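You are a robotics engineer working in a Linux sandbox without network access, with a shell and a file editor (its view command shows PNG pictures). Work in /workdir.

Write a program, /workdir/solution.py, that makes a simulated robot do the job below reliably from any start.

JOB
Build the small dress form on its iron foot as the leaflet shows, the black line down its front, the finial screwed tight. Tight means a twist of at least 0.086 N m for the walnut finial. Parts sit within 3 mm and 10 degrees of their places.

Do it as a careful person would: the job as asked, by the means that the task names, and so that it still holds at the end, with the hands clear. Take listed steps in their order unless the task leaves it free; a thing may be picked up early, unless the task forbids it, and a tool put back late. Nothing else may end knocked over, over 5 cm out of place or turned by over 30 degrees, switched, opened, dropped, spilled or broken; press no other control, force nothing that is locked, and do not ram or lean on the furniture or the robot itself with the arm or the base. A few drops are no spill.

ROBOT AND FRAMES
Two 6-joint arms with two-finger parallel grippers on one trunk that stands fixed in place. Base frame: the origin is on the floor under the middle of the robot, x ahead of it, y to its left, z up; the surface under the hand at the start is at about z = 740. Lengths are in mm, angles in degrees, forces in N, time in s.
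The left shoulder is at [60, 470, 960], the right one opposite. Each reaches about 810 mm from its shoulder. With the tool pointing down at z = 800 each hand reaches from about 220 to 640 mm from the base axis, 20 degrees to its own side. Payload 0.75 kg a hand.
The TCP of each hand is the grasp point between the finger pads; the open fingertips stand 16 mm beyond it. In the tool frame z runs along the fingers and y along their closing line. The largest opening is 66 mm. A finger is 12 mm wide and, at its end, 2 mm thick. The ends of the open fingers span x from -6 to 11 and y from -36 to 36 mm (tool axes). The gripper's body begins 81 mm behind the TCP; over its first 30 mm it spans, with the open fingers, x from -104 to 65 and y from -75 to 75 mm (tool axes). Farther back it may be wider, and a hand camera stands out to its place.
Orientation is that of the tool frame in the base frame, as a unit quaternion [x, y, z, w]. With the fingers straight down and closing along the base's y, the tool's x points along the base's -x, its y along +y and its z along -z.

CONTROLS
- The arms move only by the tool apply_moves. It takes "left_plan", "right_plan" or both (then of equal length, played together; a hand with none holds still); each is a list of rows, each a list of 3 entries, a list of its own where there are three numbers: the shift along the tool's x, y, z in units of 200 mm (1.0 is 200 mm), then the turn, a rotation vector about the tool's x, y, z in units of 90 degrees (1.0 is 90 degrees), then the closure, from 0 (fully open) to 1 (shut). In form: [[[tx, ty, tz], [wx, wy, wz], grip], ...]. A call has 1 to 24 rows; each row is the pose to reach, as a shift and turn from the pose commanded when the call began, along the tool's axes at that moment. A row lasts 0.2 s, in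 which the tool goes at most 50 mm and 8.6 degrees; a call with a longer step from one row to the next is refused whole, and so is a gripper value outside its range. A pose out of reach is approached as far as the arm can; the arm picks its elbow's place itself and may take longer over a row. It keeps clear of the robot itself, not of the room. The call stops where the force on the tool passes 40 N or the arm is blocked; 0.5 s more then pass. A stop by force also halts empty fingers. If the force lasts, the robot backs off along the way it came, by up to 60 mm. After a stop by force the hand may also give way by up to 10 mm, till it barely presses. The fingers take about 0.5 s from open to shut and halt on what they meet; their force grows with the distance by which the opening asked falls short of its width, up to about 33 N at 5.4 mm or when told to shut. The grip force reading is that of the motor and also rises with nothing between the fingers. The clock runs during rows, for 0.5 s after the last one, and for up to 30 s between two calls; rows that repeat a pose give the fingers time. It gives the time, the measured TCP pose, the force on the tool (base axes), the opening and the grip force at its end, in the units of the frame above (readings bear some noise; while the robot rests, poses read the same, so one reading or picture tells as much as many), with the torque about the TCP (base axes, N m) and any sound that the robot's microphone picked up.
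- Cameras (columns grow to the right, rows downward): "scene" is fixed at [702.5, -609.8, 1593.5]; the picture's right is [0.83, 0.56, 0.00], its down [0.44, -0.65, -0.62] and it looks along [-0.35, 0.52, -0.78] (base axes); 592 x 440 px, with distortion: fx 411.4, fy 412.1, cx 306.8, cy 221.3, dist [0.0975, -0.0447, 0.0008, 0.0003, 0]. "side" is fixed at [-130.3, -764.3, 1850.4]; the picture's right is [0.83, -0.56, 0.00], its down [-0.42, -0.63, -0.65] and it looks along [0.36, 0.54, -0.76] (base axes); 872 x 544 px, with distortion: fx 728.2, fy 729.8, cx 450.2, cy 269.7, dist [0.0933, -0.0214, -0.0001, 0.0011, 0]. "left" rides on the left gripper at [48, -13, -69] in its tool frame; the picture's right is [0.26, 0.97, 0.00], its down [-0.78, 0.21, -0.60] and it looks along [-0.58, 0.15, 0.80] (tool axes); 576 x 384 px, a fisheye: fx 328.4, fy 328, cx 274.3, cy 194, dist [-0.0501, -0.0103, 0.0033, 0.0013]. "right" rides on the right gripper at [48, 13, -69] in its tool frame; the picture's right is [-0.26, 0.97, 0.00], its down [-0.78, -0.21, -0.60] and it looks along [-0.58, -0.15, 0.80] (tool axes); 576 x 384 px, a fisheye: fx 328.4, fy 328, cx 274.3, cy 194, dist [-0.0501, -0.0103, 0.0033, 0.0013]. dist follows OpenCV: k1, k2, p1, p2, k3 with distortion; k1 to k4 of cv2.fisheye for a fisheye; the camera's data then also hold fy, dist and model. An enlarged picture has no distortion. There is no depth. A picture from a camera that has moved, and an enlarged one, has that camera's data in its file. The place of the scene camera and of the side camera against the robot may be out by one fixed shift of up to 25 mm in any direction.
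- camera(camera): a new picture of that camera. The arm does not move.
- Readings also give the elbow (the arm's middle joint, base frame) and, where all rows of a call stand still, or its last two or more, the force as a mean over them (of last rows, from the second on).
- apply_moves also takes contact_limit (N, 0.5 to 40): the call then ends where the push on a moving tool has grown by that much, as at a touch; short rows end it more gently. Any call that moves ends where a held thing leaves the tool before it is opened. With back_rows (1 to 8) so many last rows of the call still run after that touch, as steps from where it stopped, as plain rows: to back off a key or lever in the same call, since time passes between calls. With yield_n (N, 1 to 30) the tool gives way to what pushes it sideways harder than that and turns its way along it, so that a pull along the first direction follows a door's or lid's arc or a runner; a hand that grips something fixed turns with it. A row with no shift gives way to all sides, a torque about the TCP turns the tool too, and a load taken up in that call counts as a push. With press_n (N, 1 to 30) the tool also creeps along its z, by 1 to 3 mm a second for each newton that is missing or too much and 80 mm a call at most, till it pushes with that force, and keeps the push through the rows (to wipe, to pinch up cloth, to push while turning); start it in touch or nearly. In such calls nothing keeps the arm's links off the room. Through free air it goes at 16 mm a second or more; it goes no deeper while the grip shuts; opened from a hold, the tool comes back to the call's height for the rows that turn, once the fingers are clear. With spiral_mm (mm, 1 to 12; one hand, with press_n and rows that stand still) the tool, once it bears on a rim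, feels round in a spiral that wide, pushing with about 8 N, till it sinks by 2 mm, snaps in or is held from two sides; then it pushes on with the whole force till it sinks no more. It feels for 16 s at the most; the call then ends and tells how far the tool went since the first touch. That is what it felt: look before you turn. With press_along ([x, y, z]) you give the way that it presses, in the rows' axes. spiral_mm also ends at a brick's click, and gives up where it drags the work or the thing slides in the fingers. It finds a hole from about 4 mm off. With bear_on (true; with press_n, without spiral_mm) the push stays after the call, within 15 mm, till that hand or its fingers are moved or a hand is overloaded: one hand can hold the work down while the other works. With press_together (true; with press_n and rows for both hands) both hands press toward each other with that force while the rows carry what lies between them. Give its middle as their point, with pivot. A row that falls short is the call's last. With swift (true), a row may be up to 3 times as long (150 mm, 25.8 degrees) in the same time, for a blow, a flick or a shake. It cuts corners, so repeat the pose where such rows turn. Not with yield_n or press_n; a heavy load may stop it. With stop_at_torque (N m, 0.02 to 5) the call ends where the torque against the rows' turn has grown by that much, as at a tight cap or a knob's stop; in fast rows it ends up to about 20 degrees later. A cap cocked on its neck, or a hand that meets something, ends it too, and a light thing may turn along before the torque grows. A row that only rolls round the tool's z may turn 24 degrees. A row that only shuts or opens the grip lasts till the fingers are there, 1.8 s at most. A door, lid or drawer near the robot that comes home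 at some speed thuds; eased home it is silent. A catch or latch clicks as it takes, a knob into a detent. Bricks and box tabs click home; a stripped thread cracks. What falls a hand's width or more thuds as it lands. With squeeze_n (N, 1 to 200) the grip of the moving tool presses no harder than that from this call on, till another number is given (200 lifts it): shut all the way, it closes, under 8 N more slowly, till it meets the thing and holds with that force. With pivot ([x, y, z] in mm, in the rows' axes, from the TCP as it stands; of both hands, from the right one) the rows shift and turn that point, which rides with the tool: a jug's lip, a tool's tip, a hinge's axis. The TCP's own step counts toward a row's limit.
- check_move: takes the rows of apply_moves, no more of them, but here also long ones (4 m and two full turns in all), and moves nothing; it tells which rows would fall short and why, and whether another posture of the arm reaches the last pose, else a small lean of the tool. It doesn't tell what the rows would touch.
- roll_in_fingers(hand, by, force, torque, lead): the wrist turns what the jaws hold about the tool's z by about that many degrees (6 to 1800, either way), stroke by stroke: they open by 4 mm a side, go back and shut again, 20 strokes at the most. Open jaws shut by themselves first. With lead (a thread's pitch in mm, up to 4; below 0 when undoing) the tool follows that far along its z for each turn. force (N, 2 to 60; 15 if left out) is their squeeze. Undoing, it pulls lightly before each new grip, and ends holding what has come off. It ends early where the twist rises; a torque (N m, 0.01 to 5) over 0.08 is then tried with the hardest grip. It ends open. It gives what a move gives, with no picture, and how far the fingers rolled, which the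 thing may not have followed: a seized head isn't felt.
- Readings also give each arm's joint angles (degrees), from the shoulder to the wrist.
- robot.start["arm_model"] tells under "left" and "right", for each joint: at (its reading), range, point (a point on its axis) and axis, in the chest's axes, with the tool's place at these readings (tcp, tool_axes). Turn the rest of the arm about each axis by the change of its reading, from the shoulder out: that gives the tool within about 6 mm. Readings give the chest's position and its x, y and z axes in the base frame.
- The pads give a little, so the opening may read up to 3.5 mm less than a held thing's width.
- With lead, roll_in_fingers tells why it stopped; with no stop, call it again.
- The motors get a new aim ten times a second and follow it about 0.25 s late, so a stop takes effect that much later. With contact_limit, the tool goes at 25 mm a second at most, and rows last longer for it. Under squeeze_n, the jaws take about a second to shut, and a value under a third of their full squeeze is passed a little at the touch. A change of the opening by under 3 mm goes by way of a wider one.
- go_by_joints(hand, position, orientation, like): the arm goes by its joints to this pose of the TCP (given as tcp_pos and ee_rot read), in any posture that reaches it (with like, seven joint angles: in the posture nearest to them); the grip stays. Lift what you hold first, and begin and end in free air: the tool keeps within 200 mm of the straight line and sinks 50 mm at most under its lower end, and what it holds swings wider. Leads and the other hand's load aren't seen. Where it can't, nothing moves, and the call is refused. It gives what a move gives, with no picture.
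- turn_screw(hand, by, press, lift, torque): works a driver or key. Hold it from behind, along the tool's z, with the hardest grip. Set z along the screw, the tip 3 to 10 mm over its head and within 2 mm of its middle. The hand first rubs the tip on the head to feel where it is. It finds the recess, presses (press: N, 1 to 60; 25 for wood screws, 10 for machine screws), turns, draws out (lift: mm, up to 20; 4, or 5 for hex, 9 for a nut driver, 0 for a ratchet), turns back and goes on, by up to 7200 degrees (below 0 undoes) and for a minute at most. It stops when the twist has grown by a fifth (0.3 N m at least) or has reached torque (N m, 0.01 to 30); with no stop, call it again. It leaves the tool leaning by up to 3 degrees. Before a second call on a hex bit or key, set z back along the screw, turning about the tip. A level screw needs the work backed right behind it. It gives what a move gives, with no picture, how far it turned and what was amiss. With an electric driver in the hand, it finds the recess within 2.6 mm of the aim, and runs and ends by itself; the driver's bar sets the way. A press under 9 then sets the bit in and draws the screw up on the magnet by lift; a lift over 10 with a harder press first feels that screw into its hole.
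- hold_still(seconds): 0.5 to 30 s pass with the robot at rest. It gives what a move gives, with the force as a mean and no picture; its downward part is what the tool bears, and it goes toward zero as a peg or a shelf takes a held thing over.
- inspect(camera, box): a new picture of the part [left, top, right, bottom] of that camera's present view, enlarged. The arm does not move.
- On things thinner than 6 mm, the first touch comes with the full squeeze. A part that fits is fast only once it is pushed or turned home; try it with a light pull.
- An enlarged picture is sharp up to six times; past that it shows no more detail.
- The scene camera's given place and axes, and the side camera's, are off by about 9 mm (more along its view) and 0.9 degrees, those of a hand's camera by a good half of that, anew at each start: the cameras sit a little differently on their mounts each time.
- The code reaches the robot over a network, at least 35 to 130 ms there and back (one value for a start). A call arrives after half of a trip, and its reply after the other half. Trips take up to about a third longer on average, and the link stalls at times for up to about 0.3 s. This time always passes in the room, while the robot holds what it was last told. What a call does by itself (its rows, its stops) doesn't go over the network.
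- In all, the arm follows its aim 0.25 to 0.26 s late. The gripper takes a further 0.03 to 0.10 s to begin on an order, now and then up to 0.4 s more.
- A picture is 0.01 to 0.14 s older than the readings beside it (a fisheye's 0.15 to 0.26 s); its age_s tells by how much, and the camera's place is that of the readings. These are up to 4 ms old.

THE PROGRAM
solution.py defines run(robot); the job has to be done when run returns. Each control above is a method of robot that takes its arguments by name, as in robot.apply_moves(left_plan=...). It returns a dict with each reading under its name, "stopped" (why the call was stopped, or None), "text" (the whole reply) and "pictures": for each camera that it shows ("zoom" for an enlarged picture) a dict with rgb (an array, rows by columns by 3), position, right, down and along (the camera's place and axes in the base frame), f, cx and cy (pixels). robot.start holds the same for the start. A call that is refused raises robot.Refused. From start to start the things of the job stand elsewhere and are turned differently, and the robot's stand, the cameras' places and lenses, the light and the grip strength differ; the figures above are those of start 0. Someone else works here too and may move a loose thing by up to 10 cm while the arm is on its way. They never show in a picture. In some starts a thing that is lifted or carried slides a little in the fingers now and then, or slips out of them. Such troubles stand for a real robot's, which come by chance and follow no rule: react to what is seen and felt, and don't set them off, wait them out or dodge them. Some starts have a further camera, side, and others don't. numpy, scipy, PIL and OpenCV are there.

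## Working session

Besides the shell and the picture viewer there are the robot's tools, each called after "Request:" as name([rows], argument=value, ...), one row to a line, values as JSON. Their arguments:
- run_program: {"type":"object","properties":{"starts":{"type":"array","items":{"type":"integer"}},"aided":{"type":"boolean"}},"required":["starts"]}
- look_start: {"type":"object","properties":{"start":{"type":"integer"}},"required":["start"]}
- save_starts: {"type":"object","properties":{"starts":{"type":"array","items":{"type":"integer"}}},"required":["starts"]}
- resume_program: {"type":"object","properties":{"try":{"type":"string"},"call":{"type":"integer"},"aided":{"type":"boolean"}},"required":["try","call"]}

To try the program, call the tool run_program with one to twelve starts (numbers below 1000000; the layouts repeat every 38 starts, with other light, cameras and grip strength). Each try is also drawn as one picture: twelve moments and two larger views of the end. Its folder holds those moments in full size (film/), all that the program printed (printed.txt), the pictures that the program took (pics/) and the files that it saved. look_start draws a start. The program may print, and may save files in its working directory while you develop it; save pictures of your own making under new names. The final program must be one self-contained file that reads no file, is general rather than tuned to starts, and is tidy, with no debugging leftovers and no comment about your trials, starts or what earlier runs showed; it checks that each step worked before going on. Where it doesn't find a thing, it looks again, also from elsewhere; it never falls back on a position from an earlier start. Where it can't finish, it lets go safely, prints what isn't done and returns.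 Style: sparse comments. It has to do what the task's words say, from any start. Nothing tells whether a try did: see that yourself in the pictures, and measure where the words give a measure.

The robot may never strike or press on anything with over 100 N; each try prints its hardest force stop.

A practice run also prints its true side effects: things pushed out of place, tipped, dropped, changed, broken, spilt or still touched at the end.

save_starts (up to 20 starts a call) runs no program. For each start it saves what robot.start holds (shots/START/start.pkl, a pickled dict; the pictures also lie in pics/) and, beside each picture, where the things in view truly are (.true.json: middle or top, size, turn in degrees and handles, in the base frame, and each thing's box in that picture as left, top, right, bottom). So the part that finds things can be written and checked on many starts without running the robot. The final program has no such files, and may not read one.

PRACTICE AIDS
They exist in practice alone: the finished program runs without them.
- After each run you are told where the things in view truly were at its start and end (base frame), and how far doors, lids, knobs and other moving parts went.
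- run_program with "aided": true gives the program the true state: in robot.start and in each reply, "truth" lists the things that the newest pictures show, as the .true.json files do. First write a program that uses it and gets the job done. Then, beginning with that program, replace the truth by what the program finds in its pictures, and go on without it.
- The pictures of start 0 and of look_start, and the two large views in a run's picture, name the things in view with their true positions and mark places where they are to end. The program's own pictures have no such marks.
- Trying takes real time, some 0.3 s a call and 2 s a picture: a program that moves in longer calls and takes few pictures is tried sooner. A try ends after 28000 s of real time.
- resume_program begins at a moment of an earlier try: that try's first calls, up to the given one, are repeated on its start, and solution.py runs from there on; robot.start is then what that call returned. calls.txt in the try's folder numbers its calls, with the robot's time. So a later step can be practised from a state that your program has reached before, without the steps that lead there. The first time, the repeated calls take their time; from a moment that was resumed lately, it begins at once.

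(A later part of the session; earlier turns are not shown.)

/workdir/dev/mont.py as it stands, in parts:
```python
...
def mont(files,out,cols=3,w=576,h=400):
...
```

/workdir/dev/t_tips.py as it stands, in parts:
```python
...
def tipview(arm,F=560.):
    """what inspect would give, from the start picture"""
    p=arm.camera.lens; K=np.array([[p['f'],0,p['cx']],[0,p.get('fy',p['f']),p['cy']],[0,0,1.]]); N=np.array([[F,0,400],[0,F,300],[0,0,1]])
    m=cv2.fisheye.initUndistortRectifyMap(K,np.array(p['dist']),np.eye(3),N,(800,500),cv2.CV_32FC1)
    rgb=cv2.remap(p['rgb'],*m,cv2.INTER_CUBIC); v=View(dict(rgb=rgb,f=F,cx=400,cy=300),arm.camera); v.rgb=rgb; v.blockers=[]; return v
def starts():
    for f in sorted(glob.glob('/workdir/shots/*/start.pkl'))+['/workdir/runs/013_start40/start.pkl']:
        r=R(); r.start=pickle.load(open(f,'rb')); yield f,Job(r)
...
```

```bash
cd /workdir && cat src/g_job.py
```

```text
# ---------------------------------------------------------------- the job

SHOULDER, WRIST = np.array([0, 1, 0, 0, 0, 0]), np.array([0, 0, 0, 1, 1, 1])
FINIAL_HOLD, STROKE, TIGHT = (1.0, 0.0, 22.5), (-160, 130), 0.086
UNTWIST = 32  # Tightening turns every key to the end of its play; this much brings the black line straight again.
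MOST_STEPS, MOST_SETBACKS, MOST_STROKES = 80, 12, 12


class Job:
    def __init__(self, robot):
        self.robot = robot
        self.arms = [Arm(robot, "left"), Arm(robot, "right")]
        self.fixed = [Camera(robot, name) for name in ("scene", "side") if name in robot.start["pictures"]]
        self.bench = Bench(self.arms)
        self.plan = Planner(self.bench)
        self.kit = self.bench.kit
        self.built, self.thread_end = 1, None
        self.measured = self.centred = self.tight = False

    def go(self, arm, target):
        """Takes an arm to a posture, or its tool to a pose."""
        q = arm.solve(target) if target is not None and target.ndim == 2 else target
        if q is None:
            raise Trouble(f"a pose is out of the {arm.side} arm's reach")
        arm.travel(self.plan.route(arm, q))

    def park(self, arm):
        if np.abs(arm.aim - PARK)[:3].max() > 10:
            self.go(arm, np.r_[PARK[:5], arm.aim[5].clip(-60, 60)])

    # ------------------------------------------------------------ looking

    def survey(self):
        bench = self.bench
        for arm in self.arms:
            arm.reset(PARK)
        fits = []
        for camera in self.fixed:
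            fits = fits or [fit for _, fit in bench.scan(camera.take((450, 0, bench.table), 650), self.kit[:1])]
        middle, views = max(fits, key=lambda fit: fit.quality).pose[1, 3] if fits else 0, []
        for arm, side in zip(self.arms, (1, -1)):
            for x, y, roll in ((380, 330, -40), (530, 300, 20), (510, 60, 80), (390, 80, 140)):
                point = np.array([x, middle + side * y, bench.table])
                q = self.plan.gaze(arm, point, 390, -side * roll)
                if q is not None:
                    arm.travel([q])
                    views.append(arm.camera.take(point, 235))
            arm.travel([np.r_[PARK[:5], arm.aim[5].clip(-60, 60)]])
        bench.digest(views)
        bench.find_leaflet(self.fixed)
        self.hunt(bench.missing())

    def hunt(self, parts, near=None):
        """Looks until those parts are found: round the given point, then from every camera all over the board."""
        bench = self.bench
        spots = list(apply(bench.board.pose, [(x, y, 0) for y in (-360, -120, 120, 360) for x in (-110, 110)]))
        looks = [(camera, spot) for camera in (*self.fixed, None) for spot in spots]
        if near is not None:
            looks.sort(key=lambda look: norm(look[1] - near) + 200 * (look[0] is None))
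            looks = [(camera, near) for camera in (None, *self.fixed)] + looks
        for camera, spot in looks:
            if all(part.pose is not None for part in parts):
                return
            view = camera.take(spot, 175) if camera else self.hover_view(spot)
            if view:
                hits = bench.scan(view, bench.missing(), 250)
                if near is not None and all(fit.quality < SURE for _, fit in hits):
                    hits += bench.scan(view, parts, 250, tumbled=True)
                bench.adopt([(view, *hit) for hit in hits], 3 if near is None else 8)
        for part in parts:
            part.missed_at = None

    def hover_view(self, point):
        arm = min(self.arms, key=lambda a: norm(a.shoulder - point))
        self.park(self.plan.other(arm))
        q = self.plan.gaze(arm, point, 330, aside=30)
        if q is None:
            return None
        arm.closure = 0.0
        self.go(arm, q)
        return arm.camera.take(point, 180)

    def look_at(self, camera, part, T, radius=14, doubt=(6, 6, 6, 5, 5, 10), blockers=()):
        """A close look at a part that should be near pose T: the view and the fit, if any."""
        view = camera.take(apply(T, part.middle), part.radius + radius + 4)
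        yaws = range(0, 360, 15) if part.keyed and part.round else (0, 12, -12, 180) if part.keyed else (0,)
        return view, self.bench.spot(view, part, [T @ spin(yaw) for yaw in yaws], radius, doubt, blockers)

    def check_load(self, arm):
        """Measures how the held part sits in the fingers."""
        if arm.width < 5:
            raise Trouble(f"the {arm.load.name} is not in the fingers")
        fit = (self.look_at(arm.camera, arm.load, arm.load_pose, 9, (3, 2, 3, 3, 3, 6))[1]
               or self.look_at(arm.camera, arm.load, arm.load_pose, 22, (8, 8, 12, 10, 10, 10))[1])
        if fit:
            arm.grip = inv(fit.pose) @ arm.tool
        return fit

    # ------------------------------------------------------------ handling

    def close_on(self, arm, part, grip):
        """Looks at a part from just above it, goes down and shuts the fingers on it."""
        self.park(self.plan.other(arm))
        arm.closure = 0.0
        self.go(arm, backed(part.pose @ grip.pose, STANDOFF))
        planned = part.pose
        view, fit = self.look_at(arm.camera, part, planned)
        if not fit:
            part.missed_at = part.centre
            self.lose(part, part.centre)
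            raise Trouble(f"the {part.name} is not where it was")
        self.bench.note(view, part, fit)
        if part.round:
            grip.pose = spin(-turn_of(inv(planned) @ part.pose)[2]) @ grip.pose
        tool = part.pose @ grip.pose
        if (norm(gap(planned, part.pose)[0]) > 8 or norm(gap(arm.tool, tool)[1]) > 8) \
                and self.plan.reaches(arm, part.pose, grip, self.bench.standing(part)) is None:
            raise Trouble(f"the {part.name} lies differently")
        arm.closure = 1 - grip.opening / OPENING
        arm.glide(backed(tool, 26), 20)
        arm.learn()
        arm.glide(tool, 9)
        arm.learn()
        if norm(gap(arm.tool, tool)[0] * [1, 1, 1.5]) > 2:
            arm.glide(tool)
        arm.shut()
        arm.aim = arm.joints

    def lose(self, part, near):
        self.bench.forget(part)
        part.last_seen = np.r_[near[:2], self.bench.table]

    def pick(self, arm, part, grip):
        self.close_on(arm, part, grip)
        held = inv(arm.tool) @ part.pose
        arm.load, arm.grip = part, inv(placed(inv(grip.pose), grip.point, apply(held, grip.point) * [1, 0, 1]))
        self.lose(part, part.centre)
        if arm.width < 5:
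            raise Trouble(f"the fingers missed the {part.name}")
        arm.glide(moved(arm.tool, UP * 35 - heading(arm.aim[0]) * 6), 18, 0)

    def put(self, arm, T):
        self.go(arm, moved(T @ arm.grip, UP * 30 - heading(arm.ik(T @ arm.grip)[0]) * 5))
        planned = arm.grip
        self.check_load(arm)
        if arm.solve(raised(T, 8) @ arm.grip) is None:
            arm.grip = planned
        arm.glide(raised(T, 8) @ arm.grip)
        arm.learn()
        arm.glide(raised(T, -1.5) @ arm.grip, 5)
        self.release(arm, T)

    def release(self, arm, T, clear=STANDOFF):
        part, arm.load = arm.load, None
        part.pose = T
        arm.open(arm.width + 14)
        arm.aim = arm.joints
        arm.glide(backed(arm.tool, clear), 15, 0)
        arm.open()
        arm.learn()

    def relocate(self, part, for_later=False):
        """Brings a part to where the builder can take it, or else makes room for that."""
        plan, wanted = self.plan, part
        move = plan.relocation(part, for_later) or for_later and plan.relocation(part, False)
        if not move:
            spot, size = (plan.dock, 50) if plan.within_reach(part, self.bench.standing(part)) else (part.centre, 70)
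            loose = [p for p in self.kit[self.built:] if p is not part and p.pose is not None]
            for other in sorted(loose, key=lambda p: across(p.centre, spot)):
                if not move and across(other.centre, spot) < size + other.half.mean():
                    part, move = other, plan.relocation(other, True)
        if not move:
            plan.berth = max(plan.berth - 13, 4)
            raise Trouble(f"no arm can bring the {wanted.name} within reach")
        self.carry(part, *move)

    def carry(self, part, arm, grip, T):
        planned = grip.pose
        self.pick(arm, part, grip)
        self.put(arm, T @ planned @ inv(grip.pose))

    def slide_foot(self):
        """The foot is too heavy to lift: it is drawn along the board by its boss."""
        foot, plan, arm = self.kit[0], self.plan, self.plan.builder
        grip = plan.hauling_grip()
        self.close_on(arm, foot, grip)
        path = plan.haul(grip)
        self.lose(foot, (foot.centre + plan.site[:3, 3]) / 2)
        arm.follow(path)
        arm.follow([arm.joints])
        arm.load = foot
        self.release(arm, plan.site)
        view, fit = self.look_at(arm.camera, foot, foot.pose, 25)
        if not fit:
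            self.lose(foot, foot.last_seen)
            raise Trouble("the foot did not come along")
        self.bench.note(view, foot, fit)

    # ------------------------------------------------------------ joining

    @property
    def top(self):
        return self.kit[self.built - 1]

    def seat(self):
        return raised(self.top.pose, self.top.height)

    def restack(self, T):
        """Sets the poses of the built parts from that of the top one."""
        upright = levelled(T) if self.top.keyed else self.plan.site
        T = placed(upright, UP * self.top.top, apply(T, UP * self.top.top))
        for k in reversed(range(self.built)):
            self.kit[k].pose = self.plan.site = T
            T = raised(T, -self.kit[k - 1].height)
        self.measured = True

    def see_top(self, roll=None):
        """The pose of the top part as the builder sees it, from where it is or from above with the wrist so rolled."""
        arm, top = self.plan.builder, self.top
        if roll is not None:
            arm.closure = 0.0
            point = top.pose[:3, 3] + UP * (top.top + 40)
            self.go(arm, hinge("z", bearing(point - arm.shoulder) - roll, point) @ hinge("y", 180))
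        _, fit = self.look_at(arm.camera, top, top.pose, 14, (4, 4, 4, 2.5, 2.5, 6))
        return fit.pose if fit and tilt_of(fit.pose) < 20 else None

    def measure_stack(self):
        """The first time, two opposite looks also tell just where the camera sits beside the wrist's axis."""
        arm, top = self.plan.builder, self.top
        self.park(self.plan.other(arm))
        roll = math.copysign(90, arm.aim[5])
        looks = (T for r in (roll, -roll) if (T := self.see_top(r)) is not None)
        seen = list(itertools.islice(looks, 1 if self.centred else 2))
        if not seen:
            self.lose(top, top.centre)
            self.built = max(self.built - 1, 1)
            raise Trouble(f"the {top.name} is not in its place")
        half = (apply(seen[0], UP * top.height) - apply(seen[-1], UP * top.height)) * [0.5, 0.5, 0]
        trace("centred", half)
        arm.camera.mount[:3, 3] += half @ arm.tool[:3, :3]
        self.centred |= len(seen) == 2
        self.restack(moved(seen[-1], half))

    def nudge(self, arm, T, height):
        """The turns of shoulder and wrist that bring the held part to a height over pose T. The other joints have
        too much friction for small moves."""
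        here, steps = arm.load_pose, np.eye(6)[[1, 3, 4, 5]]
        rates = [np.concatenate(gap(here, arm.fk(arm.joints + step) @ inv(arm.grip)))[[0, 1, 2, 5]] for step in steps]
        miss = np.concatenate(gap(here, raised(T, height)))[[0, 1, 2, 5]]
        return np.linalg.solve(np.transpose(rates), miss).clip(-4, 4) @ steps

    def line_up(self, arm, T, entry):
        """Sets the wrist so that lowering the shoulder alone will bring the held part onto the peg."""
        arm.relax()
        for gain in (0.9, 0.6):
            turns = self.nudge(arm, T, entry) * WRIST
            trace("trim", turns[3:] * 3.8, *gap(T, arm.load_pose))
            if norm(turns[3:5]) < 0.17 and abs(turns[5]) < 1:
                return
            arm.follow([arm.aim + gain * turns], 0)

    def lower(self, arm, T, height, stir=0.0, steer=False):
        """Steering, the wrist keeps the part on the axis; stirring, it works it down the peg's chamfer."""
        turns = self.nudge(arm, T, max(height, 0))
        goal = np.where(SHOULDER, arm.joints + self.nudge(arm, T, height), arm.aim)
        goal = np.where(WRIST * steer, arm.joints + turns, goal)
        circles = [goal + WRIST * (self.nudge(arm, moved(T, stir * heading(a), UP * 0.7 * stir * heading(1.5 * a)[1]),
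                                              max(height, 0)) - turns) for a in range(0, 600, 60) if stir]
        arm.follow([*np.linspace(arm.aim, goal, 4)[1:], *circles, goal], 0)
        trace("lower", height, stir, *gap(T, arm.load_pose))
        return arm.load_pose[2, 3] - T[2, 3]

    def engage(self, arm):
        """Feels the held part onto the peg or stud, with so little force that a miss does no harm."""
        part, top = arm.load, self.top
        entry = 10 if part.name == "finial" else top.top - top.height
        turn = spin(0)
        if part.name in ("ring", "finial"):
            turn = spin(arm.ik(self.seat() @ arm.grip)[5] - arm.aim[5].clip(-90, 90))
        self.go(arm, raised(self.seat() @ turn, entry + 24) @ arm.grip)
        for dx, dy in ((0, 0), (0, 0), (2, 0), (-2, 0), (0, 2), (0, -2)):
            aim = moved(self.seat() @ turn, (dx, dy, 0))
            arm.glide(raised(aim, entry + 12) @ arm.grip, 7)
            arm.learn()
            if not self.check_load(arm) or arm.solve(aim @ arm.grip) is None or tilt_of(arm.load_pose) > 20:
                raise Trouble(f"the {part.name} has shifted in the fingers")
            arm.glide(raised(aim, entry + 4) @ arm.grip, 4, 0)
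            self.line_up(arm, aim, entry)
            for depth, stir in ((5, 0), (6, 3), (9, 5)):
                if self.lower(arm, aim, entry - depth, stir) < entry - 3:
                    self.check_load(arm)
                    trace("engaged?", *gap(aim, arm.load_pose))
                    if tilt_of(arm.load_pose) > 6:
                        break
                    if arm.load_pose[2, 3] - aim[2, 3] < entry - 2.8:
                        return aim
            watch(self, "missed")
            arm.glide(raised(arm.tool, 16))
            arm.learn()
        raise Trouble(f"the {part.name} does not go on")

    def press_home(self, arm, seat):
        if arm.load.name == "ring":
            arm.glide(raised(seat, 4) @ arm.grip, 3, 0)
        self.lower(arm, seat, -1, steer=True)
        height = self.lower(arm, seat, -9, steer=True)
        if height < -6:
            raise Trouble(f"nothing bears the {arm.load.name}")
        if height > 1.8:
            self.lower(arm, seat, -16, 3, steer=True)
        arm.relax()
        arm.follow([arm.aim], 0)

    def mount(self, part, grip):
        arm = self.plan.builder
        if part.name == "finial":
            grip.pose = placed(grip.pose, FINIAL_HOLD, (0, 0, 0))
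        for _ in range(3):
            self.pick(arm, part, grip)
            if part.name == "neck":
                self.find_socket(arm)
            seat = self.engage(arm)
            if part.name == "finial":
                return self.start_thread(arm, seat)
            self.press_home(arm, seat)
            self.built += 1
            self.release(arm, seat, 42)
            T = next((T for roll in (None, 90, -90) if (T := self.see_top(roll)) is not None), None)
            trace("SEATED", part.name, *(gap(seat, T) if T is not None else ["NOT SEEN"]))
            if T is not None and T[2, 3] - seat[2, 3] < 3.2 and tilt_of(T) < 5:
                return self.restack(T)
            self.built -= 1
            part.pose = T
            if T is None:
                self.lose(part, seat[:3, 3])
                break
        raise Trouble(f"the {part.name} did not stay in its place")

    def find_socket(self, arm):
        """Shows the underside of the held neck to the other hand's camera, since only its socket tells its front."""
        other, neck = self.plan.other(arm), arm.load
        self.go(arm, self.plan.display(arm))
        T = arm.load_pose
        facing = wrap(bearing(T[:3, 2]) - bearing(T[:3, 3] - other.shoulder))
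        for aside in (0, 25, -25):
            self.go(other, self.plan.gaze(other, T[:3, 3], 200, slant=60, azimuth=facing + aside))
            view = other.camera.take(T[:3, 3], 40)
            fit = self.bench.spot(view, neck, [T @ spin(yaw) for yaw in range(0, 360, 10)], 15,
                                  blockers=[(FINGER, F, 1.0) for F in finger_poses(arm.tool, arm.width)])
            trace("socket", _looked(self, (view, fit), other.camera, neck, T))
            if fit:
                arm.grip = spin(-yaw_of(inv(T) @ fit.pose)) @ arm.grip
                return self.park(other)
        self.park(other)
        raise Trouble("the neck's socket is not to be seen")

    # ------------------------------------------------------------ screwing

    def start_thread(self, arm, seat):
        self.lower(arm, seat, 3, steer=True)
        arm.relax()
        arm.follow([arm.aim], 0)
        self.built, self.thread_end = self.built + 1, seat[2, 3]
        self.top.pose, arm.load = arm.load_pose, None
        arm.roll(min(120, 160 - arm.command[5]))
        self.screw(arm)

    def regrip(self, arm):
        """Takes the finial with the wrist wound back and its axis on the stud's, since the form tips at a light push.
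        Tells how far the finial has yet to go."""
        arm.open(46)
        arm.roll(STROKE[0] - arm.command[5])
        T = self.see_top()
        if T is None:
            raise Trouble("the finial is not between the fingers")
        T = self.top.pose = placed(spin(0), self.top.middle, apply(T, self.top.middle))
        arm.grip = placed(levelled(inv(T) @ arm.tool, -UP), FINIAL_HOLD, (0, 0, 0))
        for _ in range(2):
            if tilt_of(arm.load_pose) > 1.5 or abs(arm.load_pose[2, 3] - T[2, 3]) > 1.5:
                arm.glide(T @ arm.grip, 8)
                arm.learn()
        self.line_up(arm, T, arm.load_pose[2, 3] - T[2, 3])
        arm.shut()
        if arm.width < 20:
            raise Trouble("the fingers missed the finial")
        return T[2, 3] - self.thread_end

    def run_down(self, arm):
        """Turns the finial until it begins to bear. Tells the twist that the wrist's own friction shows."""
        drags = []
        for _ in range(MOST_STROKES):
            pace = 22 if self.regrip(arm) > 1.3 else 5
            for _ in range(3):
                arm.roll(np.ptp(STROKE) / 3, pace, stop_at_torque=0.06)
                trace("twist %.2f" % arm.twist, arm.motors[5], arm.width)
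                if arm.astray or len(drags) > 2 and arm.twist > np.median(drags) + 0.08:
                    return np.median(drags) if len(drags) > 2 else 0.04
                drags.append(arm.twist)
        raise Trouble("the finial's thread does not take")

    def screw(self, arm):
        drag, twists = self.run_down(arm), [0.0] * 3
        while np.mean(twists[-3:]) < 1.45 * TIGHT and len(twists) < 16:
            arm.roll(2.5)
            twists.append(arm.twist - drag)
        trace("twists", np.array(twists) * 100, drag * 100)
        reached = np.convolve(twists, np.ones(3) / 3).max()
        if reached > TIGHT:
            arm.roll(-UNTWIST, 3)
        arm.open(46)
        self.free_hand(arm)
        T = self.see_top()
        if T is None or T[2, 3] - self.thread_end > 2 or reached < 1.2 * TIGHT:
            raise Trouble("the finial is not tight on the ring")
        self.tight = True

    # ------------------------------------------------------------ the whole

    def step(self):
        plan, foot, part = self.plan, self.kit[0], self.kit[min(self.built, len(self.kit) - 1)]
        if self.bench.leaflet.pose is None:
            self.survey()
        for missing in self.bench.missing():
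            if missing in (foot, part) or missing.last_seen is not None:
                self.hunt([missing], missing.last_seen)
            if missing.pose is None and missing in (foot, part):
                raise Trouble(f"the {missing.name} is not to be seen")
            missing.last_seen = None
        if plan.site is None:
            plan.choose_site()
        if self.built == 1 and (blocker := plan.in_the_way()):
            self.relocate(blocker, for_later=True)
        elif plan.foot_astray():
            self.slide_foot()
        elif not self.measured:
            self.measure_stack()
        elif part is self.top:
            self.screw(plan.builder)
        elif grip := plan.mounting_grip(part, part.pose):
            self.mount(part, grip)
        else:
            self.relocate(part)

    def free_hand(self, arm):
        """After a mishap: gets clear, and lays down what the fingers still hold."""
        arm.relax()
        if arm.astray or arm.closure > 0:
            if not arm.load:
                arm.open(arm.width + 14)
            if arm.solve(backed(arm.tool, 45)) is not None:
                arm.glide(backed(arm.tool, 45))
        if arm.astray:
            arm.reset(arm.joints)
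        if arm.load and arm.width < 5:
            self.lose(arm.load, arm.tool[:3, 3])
            arm.load = None
        if arm.load:
            grip = Grip(arm.load.middle, bearing(arm.grip[:3, 1]) - 90, 0, arm.width)
            grip.pose = arm.grip
            settings = (self.plan.settings(arm, arm.load, [grip], arm.load_pose, upright=u) for u in (True, False))
            for _, T in itertools.chain(*settings):
                return self.put(arm, T)
            raise Trouble(f"there is no place for the {arm.load.name}")

    def work(self):
        """Takes step after step, recovering from mishaps, and tells the last one."""
        setbacks, unsettled = [], False
        for _ in range(MOST_STEPS):
            try:
                for arm in self.arms * unsettled:
                    self.free_hand(arm)
                unsettled = False
                if self.tight or len(setbacks) > MOST_SETBACKS:
                    for arm in self.arms:
                        self.park(arm)
                    break
                checkpoint(self, "step")
                self.step()
            except (Trouble, self.robot.Refused) as trouble:
                trace("TROUBLE", trouble)
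                setbacks.append(trouble)
                unsettled, self.measured = True, False
        return setbacks[-1] if setbacks else "too many steps"


def run(robot):
    job = Job(robot)
    reason = job.work()
    if job.tight:
        print("The dress form is built and its finial is tight.")
    else:
        left = [f"the {part.name} is not on" for part in job.kit[job.built:]] or ["the finial is not tight"]
        print(f"Not done: {', '.join(left)} ({reason}).")
```

```bash
cd /workdir && cat dev/hooks.py dev/build.py dev/ed.py dev/common.py dev/t_tips.py dev/lg.sh dev/mv.py dev/mock.sh; ls runs | tail -30
```

```text
# ---------------------------------------------------------------- DEV HOOKS
import os, pickle, time, traceback
np.set_printoptions(precision=1, suppress=True, linewidth=220)
DEV = dict(t=0.0, calls=0, n=0, watch=False, log=None, t0=time.time(), wall=3000, sim=1500, moves=[])


class Halt(BaseException):
    pass


def _fmt(v):
    return "%.1f" % v if isinstance(v, (float, np.floating)) else str(v)


def trace(*a):
    if DEV["log"] is None:
        DEV["log"] = open("log.txt", "w")
    print("%6.1f c%d" % (DEV["t"], DEV["calls"]), *map(_fmt, a), file=DEV["log"], flush=True)


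def save(tag, im):
    os.makedirs("v", exist_ok=True)
    DEV["n"] += 1
    cv2.imwrite("v/%03d_%s.jpg" % (DEV["n"], tag), im[..., ::-1], [1, 92])
    return DEV["n"]


def watch(job, tag):
    if DEV["watch"]:
        v = job.fixed[0].take(job.seat()[:3, 3] + UP * 10, 70)
        trace("watch", save("w_%s_%s" % (job.kit[min(job.built, 12)].name, tag), v.rgb))


def _over(view, items):
    im = np.ascontiguousarray(view.rgb).copy()
    for part, T, col in items:
        p, px, _ = view.outline(part, T, 260)
        for x, y in np.round(px[view.clear(p)]).astype(int):
            im[y, x] = col
    return im


class Spy:
    def __init__(self, robot):
        self._r, self.start, self.Refused = robot, robot.start, robot.Refused

    def __getattr__(self, name):
        f = getattr(self._r, name)

        def call(**k):
            if DEV["calls"] <= 1:
                DEV["t0"] = time.time()
            if time.time() - DEV["t0"] > DEV["wall"] or DEV["t"] > DEV["sim"] or os.path.exists("/workdir/STOP"):
                raise Halt()
            r = f(**k)
            DEV["calls"] += 1
            DEV["t"] = r.get("time", DEV["t"])
            DEV["last"] = r
            if r.get("stopped"):
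                trace("STOPPED", name, r["stopped"])
            for line in r["text"].splitlines():
                if "sound" in line.lower() or "heard" in line.lower():
                    trace("SOUND", line)
            return r
        return call


def _wrap(cls, name, after=None, before=None):
    f = getattr(cls, name)

    def g(self, *a, **k):
        if before:
            before(self, *a, **k)
        r = f(self, *a, **k)
        if after:
            after(self, r, *a, **k)
        return r
    setattr(cls, name, g)


def _looked(job, r, camera, part, T, *a, **k):
    view, fit = r
    if view is None:
        return trace("look", part.name, "NO VIEW")
    n = save(part.name, _over(view, [(part, fit.pose, (0, 255, 255))] if fit else [(part, T, (255, 0, 255))]))
    if not fit or fit.quality < SURE or DEV.get("keep"):
        pickle.dump(dict(rgb=view.rgb, f=view.f, centre=view.centre, pose=view.pose, T=T, name=part.name, args=(a, k),
                         fingers=[b[1] for b in view.blockers], poses=[p.pose for p in job.kit]), open("v/%03d.pkl" % n, "wb"))
    trace("look", n, camera.name, part.name, *(("q%.2f s%.2f" % (fit.quality, fit.share), *gap(T, fit.pose)) if fit else ("NONE",)))


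def _surveyed(job, r):
    for a in job.arms:
        trace("cal", a.side, a.offset, a.camera.error, job.bench.table)
    for p in job.kit + [job.bench.board, job.bench.leaflet]:
        trace(" ", p.name, *((p.pose[:3, 3], yaw_of(p.pose), tilt_of(p.pose)) if p.pose is not None else ("MISSING",)))


def _grip(g):
    return "grip(z%.0f y%.0f l%.0f o%.0f)" % (g.point[2], g.yaw, g.lean, g.opening)


_wrap(View, "__init__", lambda s, r, picture, camera: setattr(s, "rgb", picture["rgb"]))
_wrap(Job, "look_at", _looked)
_wrap(Job, "survey", _surveyed)
_wrap(Job, "close_on", lambda s, r, arm, part, grip: trace("closed w", arm.width, *gap(part.pose @ grip.pose, arm.tool)),
      lambda s, arm, part, grip: trace("== TAKE", part.name, arm.side, _grip(grip), part.pose[:3, 3]))
_wrap(Job, "put", None, lambda s, arm, T: trace("put", T[:3, 3]))
_wrap(Planner, "choose_site", lambda s, r: trace("site", s.builder.side, s.site[:3, 3], s.dock))
_wrap(Arm, "send", lambda s, r, *a, **k: DEV["moves"].append(dict(c=DEV["calls"], side=s.side, command=s.command, motors=s.motors, aim=s.aim - s.offset, trend=s.trend, sag=s.sag, n=len(a[0]), load=s.load and s.load.name, force=r[s.side + "_wrist_force"], torque=r[s.side + "_wrist_torque"], who=[f.name for f in traceback.extract_stack()[-9:] if f.name not in ("g", "<lambda>")])))
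_wrap(Job, "hunt", lambda s, r, parts, near=None: parts and trace("hunted", [(p.name, p.pose is not None and (p.pose[:3, 3], round(tilt_of(p.pose)))) for p in parts]))


class _Pickler(pickle.Pickler):
    def persistent_id(self, o):
        if isinstance(o, Spy):
            return "robot"
        return o.__name__ if isinstance(o, type) and globals().get(o.__name__) is o else None


def checkpoint(job, tag):
    os.makedirs("state", exist_ok=True)
    cams = job.fixed + [a.camera for a in job.arms]
    for c in cams:
        c.lens = dict(c.lens, rgb=np.zeros(c.lens["rgb"].shape[:2] + (0,)))
    _Pickler(open("state/%04d_%s.pkl" % (DEV["calls"], tag), "wb")).dump(job)


def restore(path, robot):
    u = pickle.Unpickler(open(path, "rb"))
    u.persistent_load = lambda name: robot if name == "robot" else globals()[name]
    return u.load()


_run = run


def run(robot):
    try:
        pickle.dump(robot.start, open("start.pkl", "wb"))
        DEV.get("main", _run)(Spy(robot))
    except Halt:
        trace("HALT")
    except Exception:
        trace(traceback.format_exc())
    pickle.dump(DEV["moves"], open("moves.pkl", "wb"))
    trace("END cpu %.0f wall %.0f" % (time.process_time(), time.time() - DEV["t0"]))
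import glob,sys,re
def source(extra=(),strip=False):
    s=''.join(open(f).read() for f in sorted(glob.glob('/workdir/src/*.py')))
    if strip: s=re.sub(r'^ *(trace|watch|checkpoint)\(.*\n','',s,flags=re.M)
    return s+''.join(open(f).read() for f in extra)
if __name__=='__main__':
    open('/workdir/solution.py','w').write(source(sys.argv[1:],len(sys.argv)==1)); open('/workdir/dev/lib.py','w').write(source())
def sub(f,*pairs):
    s=open(f).read()
    for a,b in pairs:
        assert s.count(a)==1,(f,a,s.count(a)); s=s.replace(a,b)
    open(f,'w').write(s)
def cut(f,a,b,new):
    s=open(f).read(); i=s.index(a); j=s.index(b,i) if b else len(s); open(f,'w').write(s[:i]+new+s[j:])
import sys,pickle,json,os,time
sys.path.insert(0,'/workdir/dev')
import build; open('/tmp/lib%d'%os.getpid(),'w').write(build.source()); os.replace('/tmp/lib%d'%os.getpid(),'/workdir/dev/lib.py')
from lib import *
from mont import mont
np.set_printoptions(precision=2,suppress=True,linewidth=170)
def campose(s):
    T=np.eye(4); u,_,v=np.linalg.svd(np.c_[s['right'],s['down'],s['along']]); T[:3,:3]=u@v; T[:3,3]=s['position']; return T
KEY={'foot':'iron foot','column':'column','plate':'plate','hem':'hem section','hip':'hip','belly':'belly','waist':'waist','rib':'rib','bust':'bust','shoulder':'shoulder','neck':'linen neck','ring':'ring','finial':'finial','board':'work board','leaflet':'leaflet'}
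def truth(start):
    out={}
    for c in('scene','side','left','right'):
        f=f'/workdir/shots/{start%38}/pics/000_{c}.true.json'
        if os.path.exists(f):
            for t in json.load(open(f))['things']:
                for k,v in KEY.items():
                    if v in t['name']: out[k]=t
    return out
def overlay(rgb,view,items,blockers=()):
    im=np.ascontiguousarray(rgb).copy()
    for part,T,*lab in items:
        p,px,_=view.outline(part,T,200); k=view.clear(p,blockers)
        for x,y in np.round(px[k]).astype(int): im[y,x]=(0,255,255)
        if lab: cv2.putText(im,lab[0],tuple(np.clip(view.pixel(T[:3,3])+[-25,-18],[0,10],view.size-[80,5]).astype(int).tolist()),0,.4,(255,0,255))
    return im
import sys; sys.path.insert(0,'/workdir/dev')
from common import *
import glob
class R: pass
def tipview(arm,F=560.):
    """what inspect would give, from the start picture"""
    p=arm.camera.lens; K=np.array([[p['f'],0,p['cx']],[0,p.get('fy',p['f']),p['cy']],[0,0,1.]]); N=np.array([[F,0,400],[0,F,300],[0,0,1]])
    m=cv2.fisheye.initUndistortRectifyMap(K,np.array(p['dist']),np.eye(3),N,(800,500),cv2.CV_32FC1)
    rgb=cv2.remap(p['rgb'],*m,cv2.INTER_CUBIC); v=View(dict(rgb=rgb,f=F,cx=400,cy=300),arm.camera); v.rgb=rgb; v.blockers=[]; return v
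def starts():
    for f in sorted(glob.glob('/workdir/shots/*/start.pkl'))+['/workdir/runs/013_start40/start.pkl']:
        r=R(); r.start=pickle.load(open(f,'rb')); yield f,Job(r)
if __name__=='__main__':
  Q=np.array([[16,49,-10],[8,34.5,16],[-2.5,33,16],[-14,34.5,-10.]]); D={0:[],1:[]}; ims=[]
  for f,j in starts():
    for a,sg in zip(j.arms,(1,-1)):
        v=tipview(a); v.pose=a.camera.mount; im=v.rgb.copy()
        for s in (1,-1):
            q=Q*[1,s,1]; part=Part('f',0,[Solid([q]),Solid([q[::-1]])])
            ft=max((Fit(v,part,pose((x,y,0)),(5,5,5,3,3,3),reach=4) for x in(-5,0,5) for y in (-5,0,5)),key=lambda f:f.quality)
            px=v.pixel(apply(ft.pose,q)); L=[]
            for i in range(3):
                P=np.linspace(px[i],px[i+1],40)[5:-5]; n=unit(px[i+1]-px[i])[::-1]*[1,-1]; o,w=v.find_edges(P,np.tile(n,(30,1)),8); P=P+n*o[:,None]
                d=cv2.fitLine(P.astype(np.float32),cv2.DIST_L1,0,.01,.01).ravel(); L.append(np.cross(np.r_[d[2:],1],np.r_[d[:2],0]))
            c=[np.cross(L[i],L[i+1]) for i in (0,1)]; c=[x[:2]/x[2] for x in c]
            e=[c[k]+120*unit(L[i][:2][::-1]*[1,-1])*np.sign((px[3*k]-c[k])@(L[i][:2][::-1]*[1,-1])) for k,i in((0,0),(1,2))]
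            pts=np.array([e[0],c[0],c[1],e[1]])
            for u in pts: cv2.circle(im,tuple(int(x) for x in u),4,(255,0,0),1)
            r=v.ray(pts)*[1,sg,1]; D[int(s*sg>0)].append(r/r[:,2:])
        ims.append(im)
  eye=np.array([48,-13,-69.]); M={}
  for k in D:
    X=eye+85*np.array(D[k]); med=np.median(X,0); ok=(np.abs(X-med)<12).all((1,2)); M[k]=X[ok].mean(0); print(k,ok.sum(),M[k][:,:2].ravel(),X[ok].std(0)[:,:2].ravel())
  print(np.mean([a.camera.mount[:3,3] for f,j in starts() for a in j.arms[:1]],0))
  for i in (1,2):
    r=[(eye,unit(M[1][i]-eye)),(eye*[1,-1,1],unit(M[0][i]-eye)*[1,-1,1])]
    A=sum(np.eye(3)-np.outer(d,d) for o,d in r); b=sum((np.eye(3)-np.outer(d,d))@o for o,d in r); print(np.linalg.solve(A,b))
  for k in (0,1): print([eye+(M[k][i]-eye)*(69-5)/85 for i in (0,3)])
  mont(ims[:6],'/tmp/m.png',3,520,330)
#!/bin/bash
# lg.sh run_startS t0 t1
awk -v a=$2 -v b=$3 '$1>=a && $1<=b' /workdir/runs/$1/log.txt | sed 's/\[ */[/g; s/  */ /g' | cut -c1-${4:-130}
import sys,pickle,numpy as np
sys.path.insert(0,'/workdir/dev'); import lib
np.set_printoptions(precision=1,suppress=True,linewidth=200)
class A: pass
for m in pickle.load(open('/workdir/runs/%s/moves.pkl'%sys.argv[1],'rb')):
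    if int(sys.argv[2])<=m['c']<=int(sys.argv[3]):
        a=A(); a.shoulder=np.array([60,470 if m['side']=='left' else -470,960.])
        print(m['c'],m['side'][0],m['n'],m['command'],m['motors']-m['command'],lib.Arm.fk(a,m['motors'])[:3,3].round(),[w for w in m['who'] if w not in('send','follow','run','work','step')][-3:])
#!/bin/bash
# usage: mock.sh first last [flags]
a=$1; b=$2; shift 2; m=$(( (a+b)/2 ))
timeout 550 python3 /workdir/dev/t_mock.py "$@" $(seq $a $m) > /tmp/a.txt 2>&1 &
timeout 550 python3 /workdir/dev/t_mock.py "$@" $(seq $((m+1)) $b) > /tmp/b.txt 2>&1; wait
cat /tmp/a.txt /tmp/b.txt | cut -c1-260
006_start6
006_start7
006_start9
007_start0
007_start1
007_start6
008_start0
008_start10
008_start13
008_start2
008_start4
008_start7
008_start8
008_start9
009_start7
010_start7
011_start7
012_start7
013_start1
013_start10
013_start12
013_start15
013_start16
013_start18
013_start19
013_start3
013_start4
013_start40
013_start5
013_start9
```

```bash
cd /workdir && cat > /tmp/a.py <<'E'
import sys; sys.path.insert(0,'/workdir/dev')
from t_tips import *
ims=[]
for k,(f,j) in enumerate(starts()):
    if k in (0,5):
        for a in j.arms: ims.append(tipview(a).rgb)
mont(ims,'/tmp/m.png',2,800,500)
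E
python3 /tmp/a.py; ls shots | wc -l; ls runs/013_start5 runs/013_start5/pics | head -30
```

```text
20
runs/013_start5:
calls.txt
film
film.png
log.txt
moves.pkl
pics
printed.txt
solution.py
start.pkl
state
v

runs/013_start5/pics:
000_left.json
000_left.png
000_right.json
000_right.png
000_scene.json
000_scene.png
000_side.json
000_side.png
003_zoom.json
003_zoom.png
006_zoom.json
006_zoom.png
008_zoom.json
008_zoom.png
011_zoom.json
011_zoom.png
```

View /tmp/m.png

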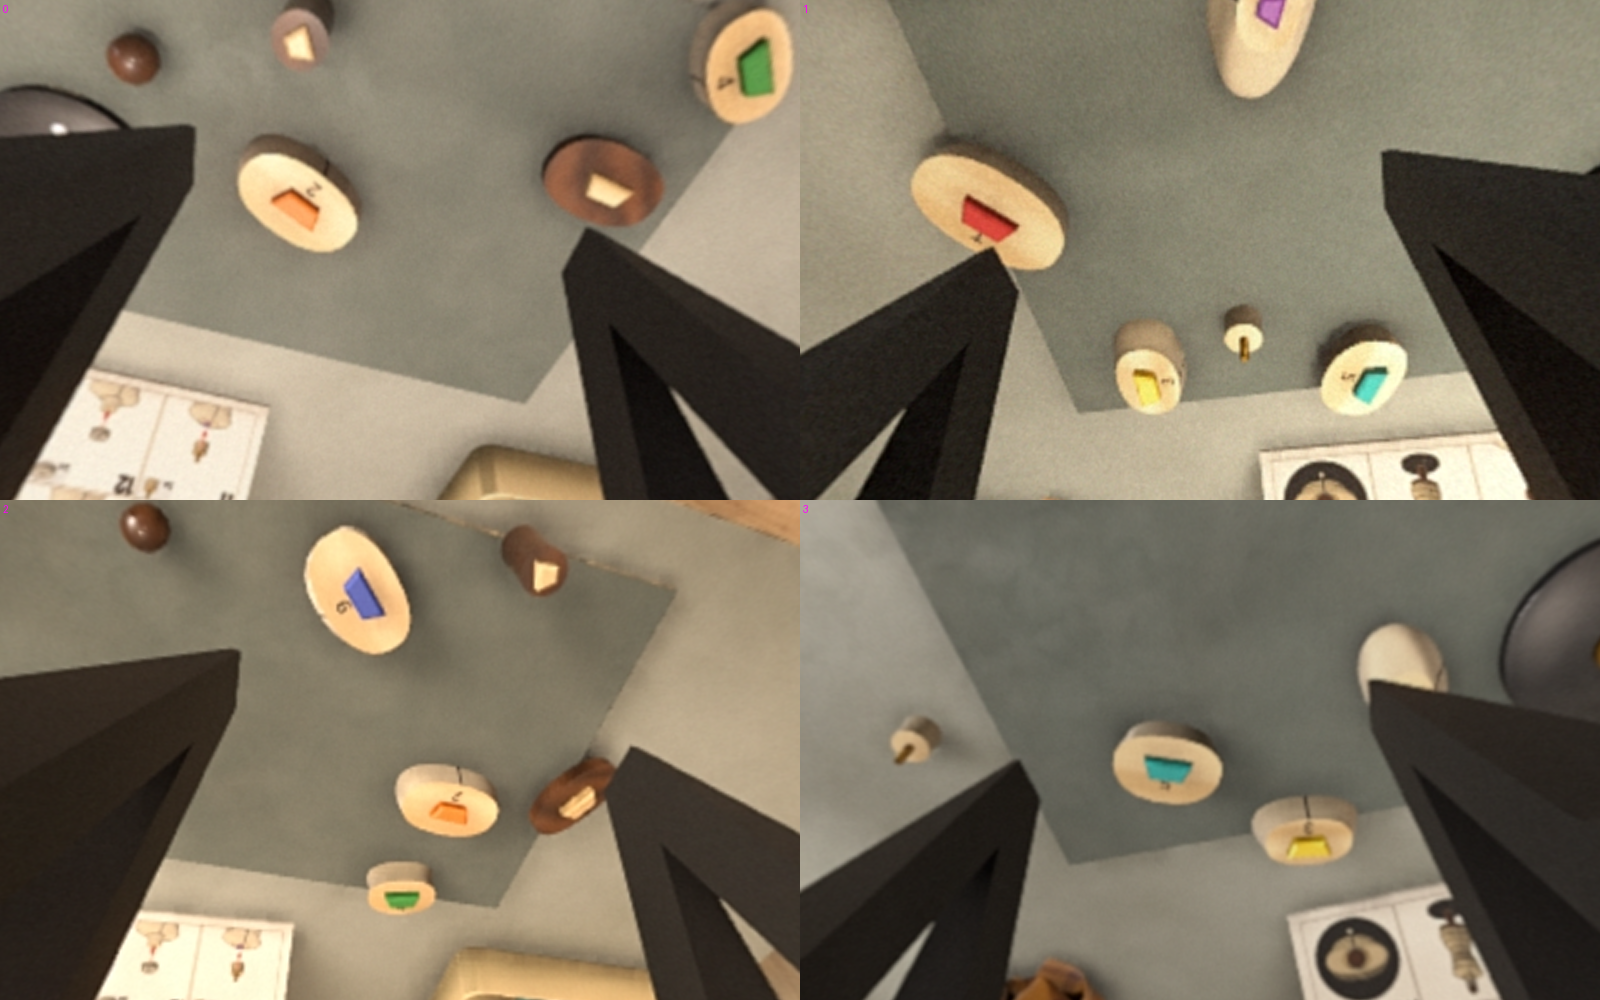

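Request:
save_starts(starts=[38,39,41,42,43,44,45,46,47,48,49,50,51,52,53,54,55,56,57,76])

```text
shots/38: start.pkl, pics/000_scene.true.json, pics/000_right.true.json, pics/000_left.true.json, pics/000_side.true.json
shots/39: start.pkl, pics/000_scene.true.json, pics/000_right.true.json, pics/000_left.true.json, pics/000_side.true.json
shots/41: start.pkl, pics/000_scene.true.json, pics/000_right.true.json, pics/000_left.true.json, pics/000_side.true.json
shots/42: start.pkl, pics/000_scene.true.json, pics/000_right.true.json, pics/000_left.true.json, pics/000_side.true.json
shots/43: start.pkl, pics/000_scene.true.json, pics/000_right.true.json, pics/000_left.true.json, pics/000_side.true.json
shots/44: start.pkl, pics/000_scene.true.json, pics/000_right.true.json, pics/000_left.true.json, pics/000_side.true.json
shots/45: start.pkl, pics/000_scene.true.json, pics/000_right.true.json, pics/000_left.true.json, pics/000_side.true.json
shots/46: start.pkl, pics/000_scene.true.json, pics/000_right.true.json, pics/000_left.true.json, pics/000_side.true.json
shots/47: start.pkl, pics/000_scene.true.json, pics/000_right.true.json, pics/000_left.true.json, pics/000_side.true.json
shots/48: start.pkl, pics/000_scene.true.json, pics/000_right.true.json, pics/000_left.true.json, pics/000_side.true.json
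shots/49: start.pkl, pics/000_scene.true.json, pics/000_right.true.json, pics/000_left.true.json, pics/000_side.true.json
shots/50: start.pkl, pics/000_scene.true.json, pics/000_right.true.json, pics/000_left.true.json, pics/000_side.true.json
shots/51: start.pkl, pics/000_scene.true.json, pics/000_right.true.json, pics/000_left.true.json, pics/000_side.true.json
shots/52: start.pkl, pics/000_scene.true.json, pics/000_right.true.json, pics/000_left.true.json, pics/000_side.true.json
shots/53: start.pkl, pics/000_scene.true.json, pics/000_right.true.json, pics/000_left.true.json, pics/000_side.true.json
shots/54: start.pkl, pics/000_scene.true.json, pics/000_right.true.json, pics/000_left.true.json, pics/000_side.true.json
shots/55: start.pkl, pics/000_scene.true.json, pics/000_right.true.json, pics/000_left.true.json, pics/000_side.true.json
shots/56: start.pkl, pics/000_scene.true.json, pics/000_right.true.json, pics/000_left.true.json, pics/000_side.true.json
shots/57: start.pkl, pics/000_scene.true.json, pics/000_right.true.json, pics/000_left.true.json, pics/000_side.true.json
shots/76: start.pkl, pics/000_scene.true.json, pics/000_right.true.json, pics/000_left.true.json, pics/000_side.true.json
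```

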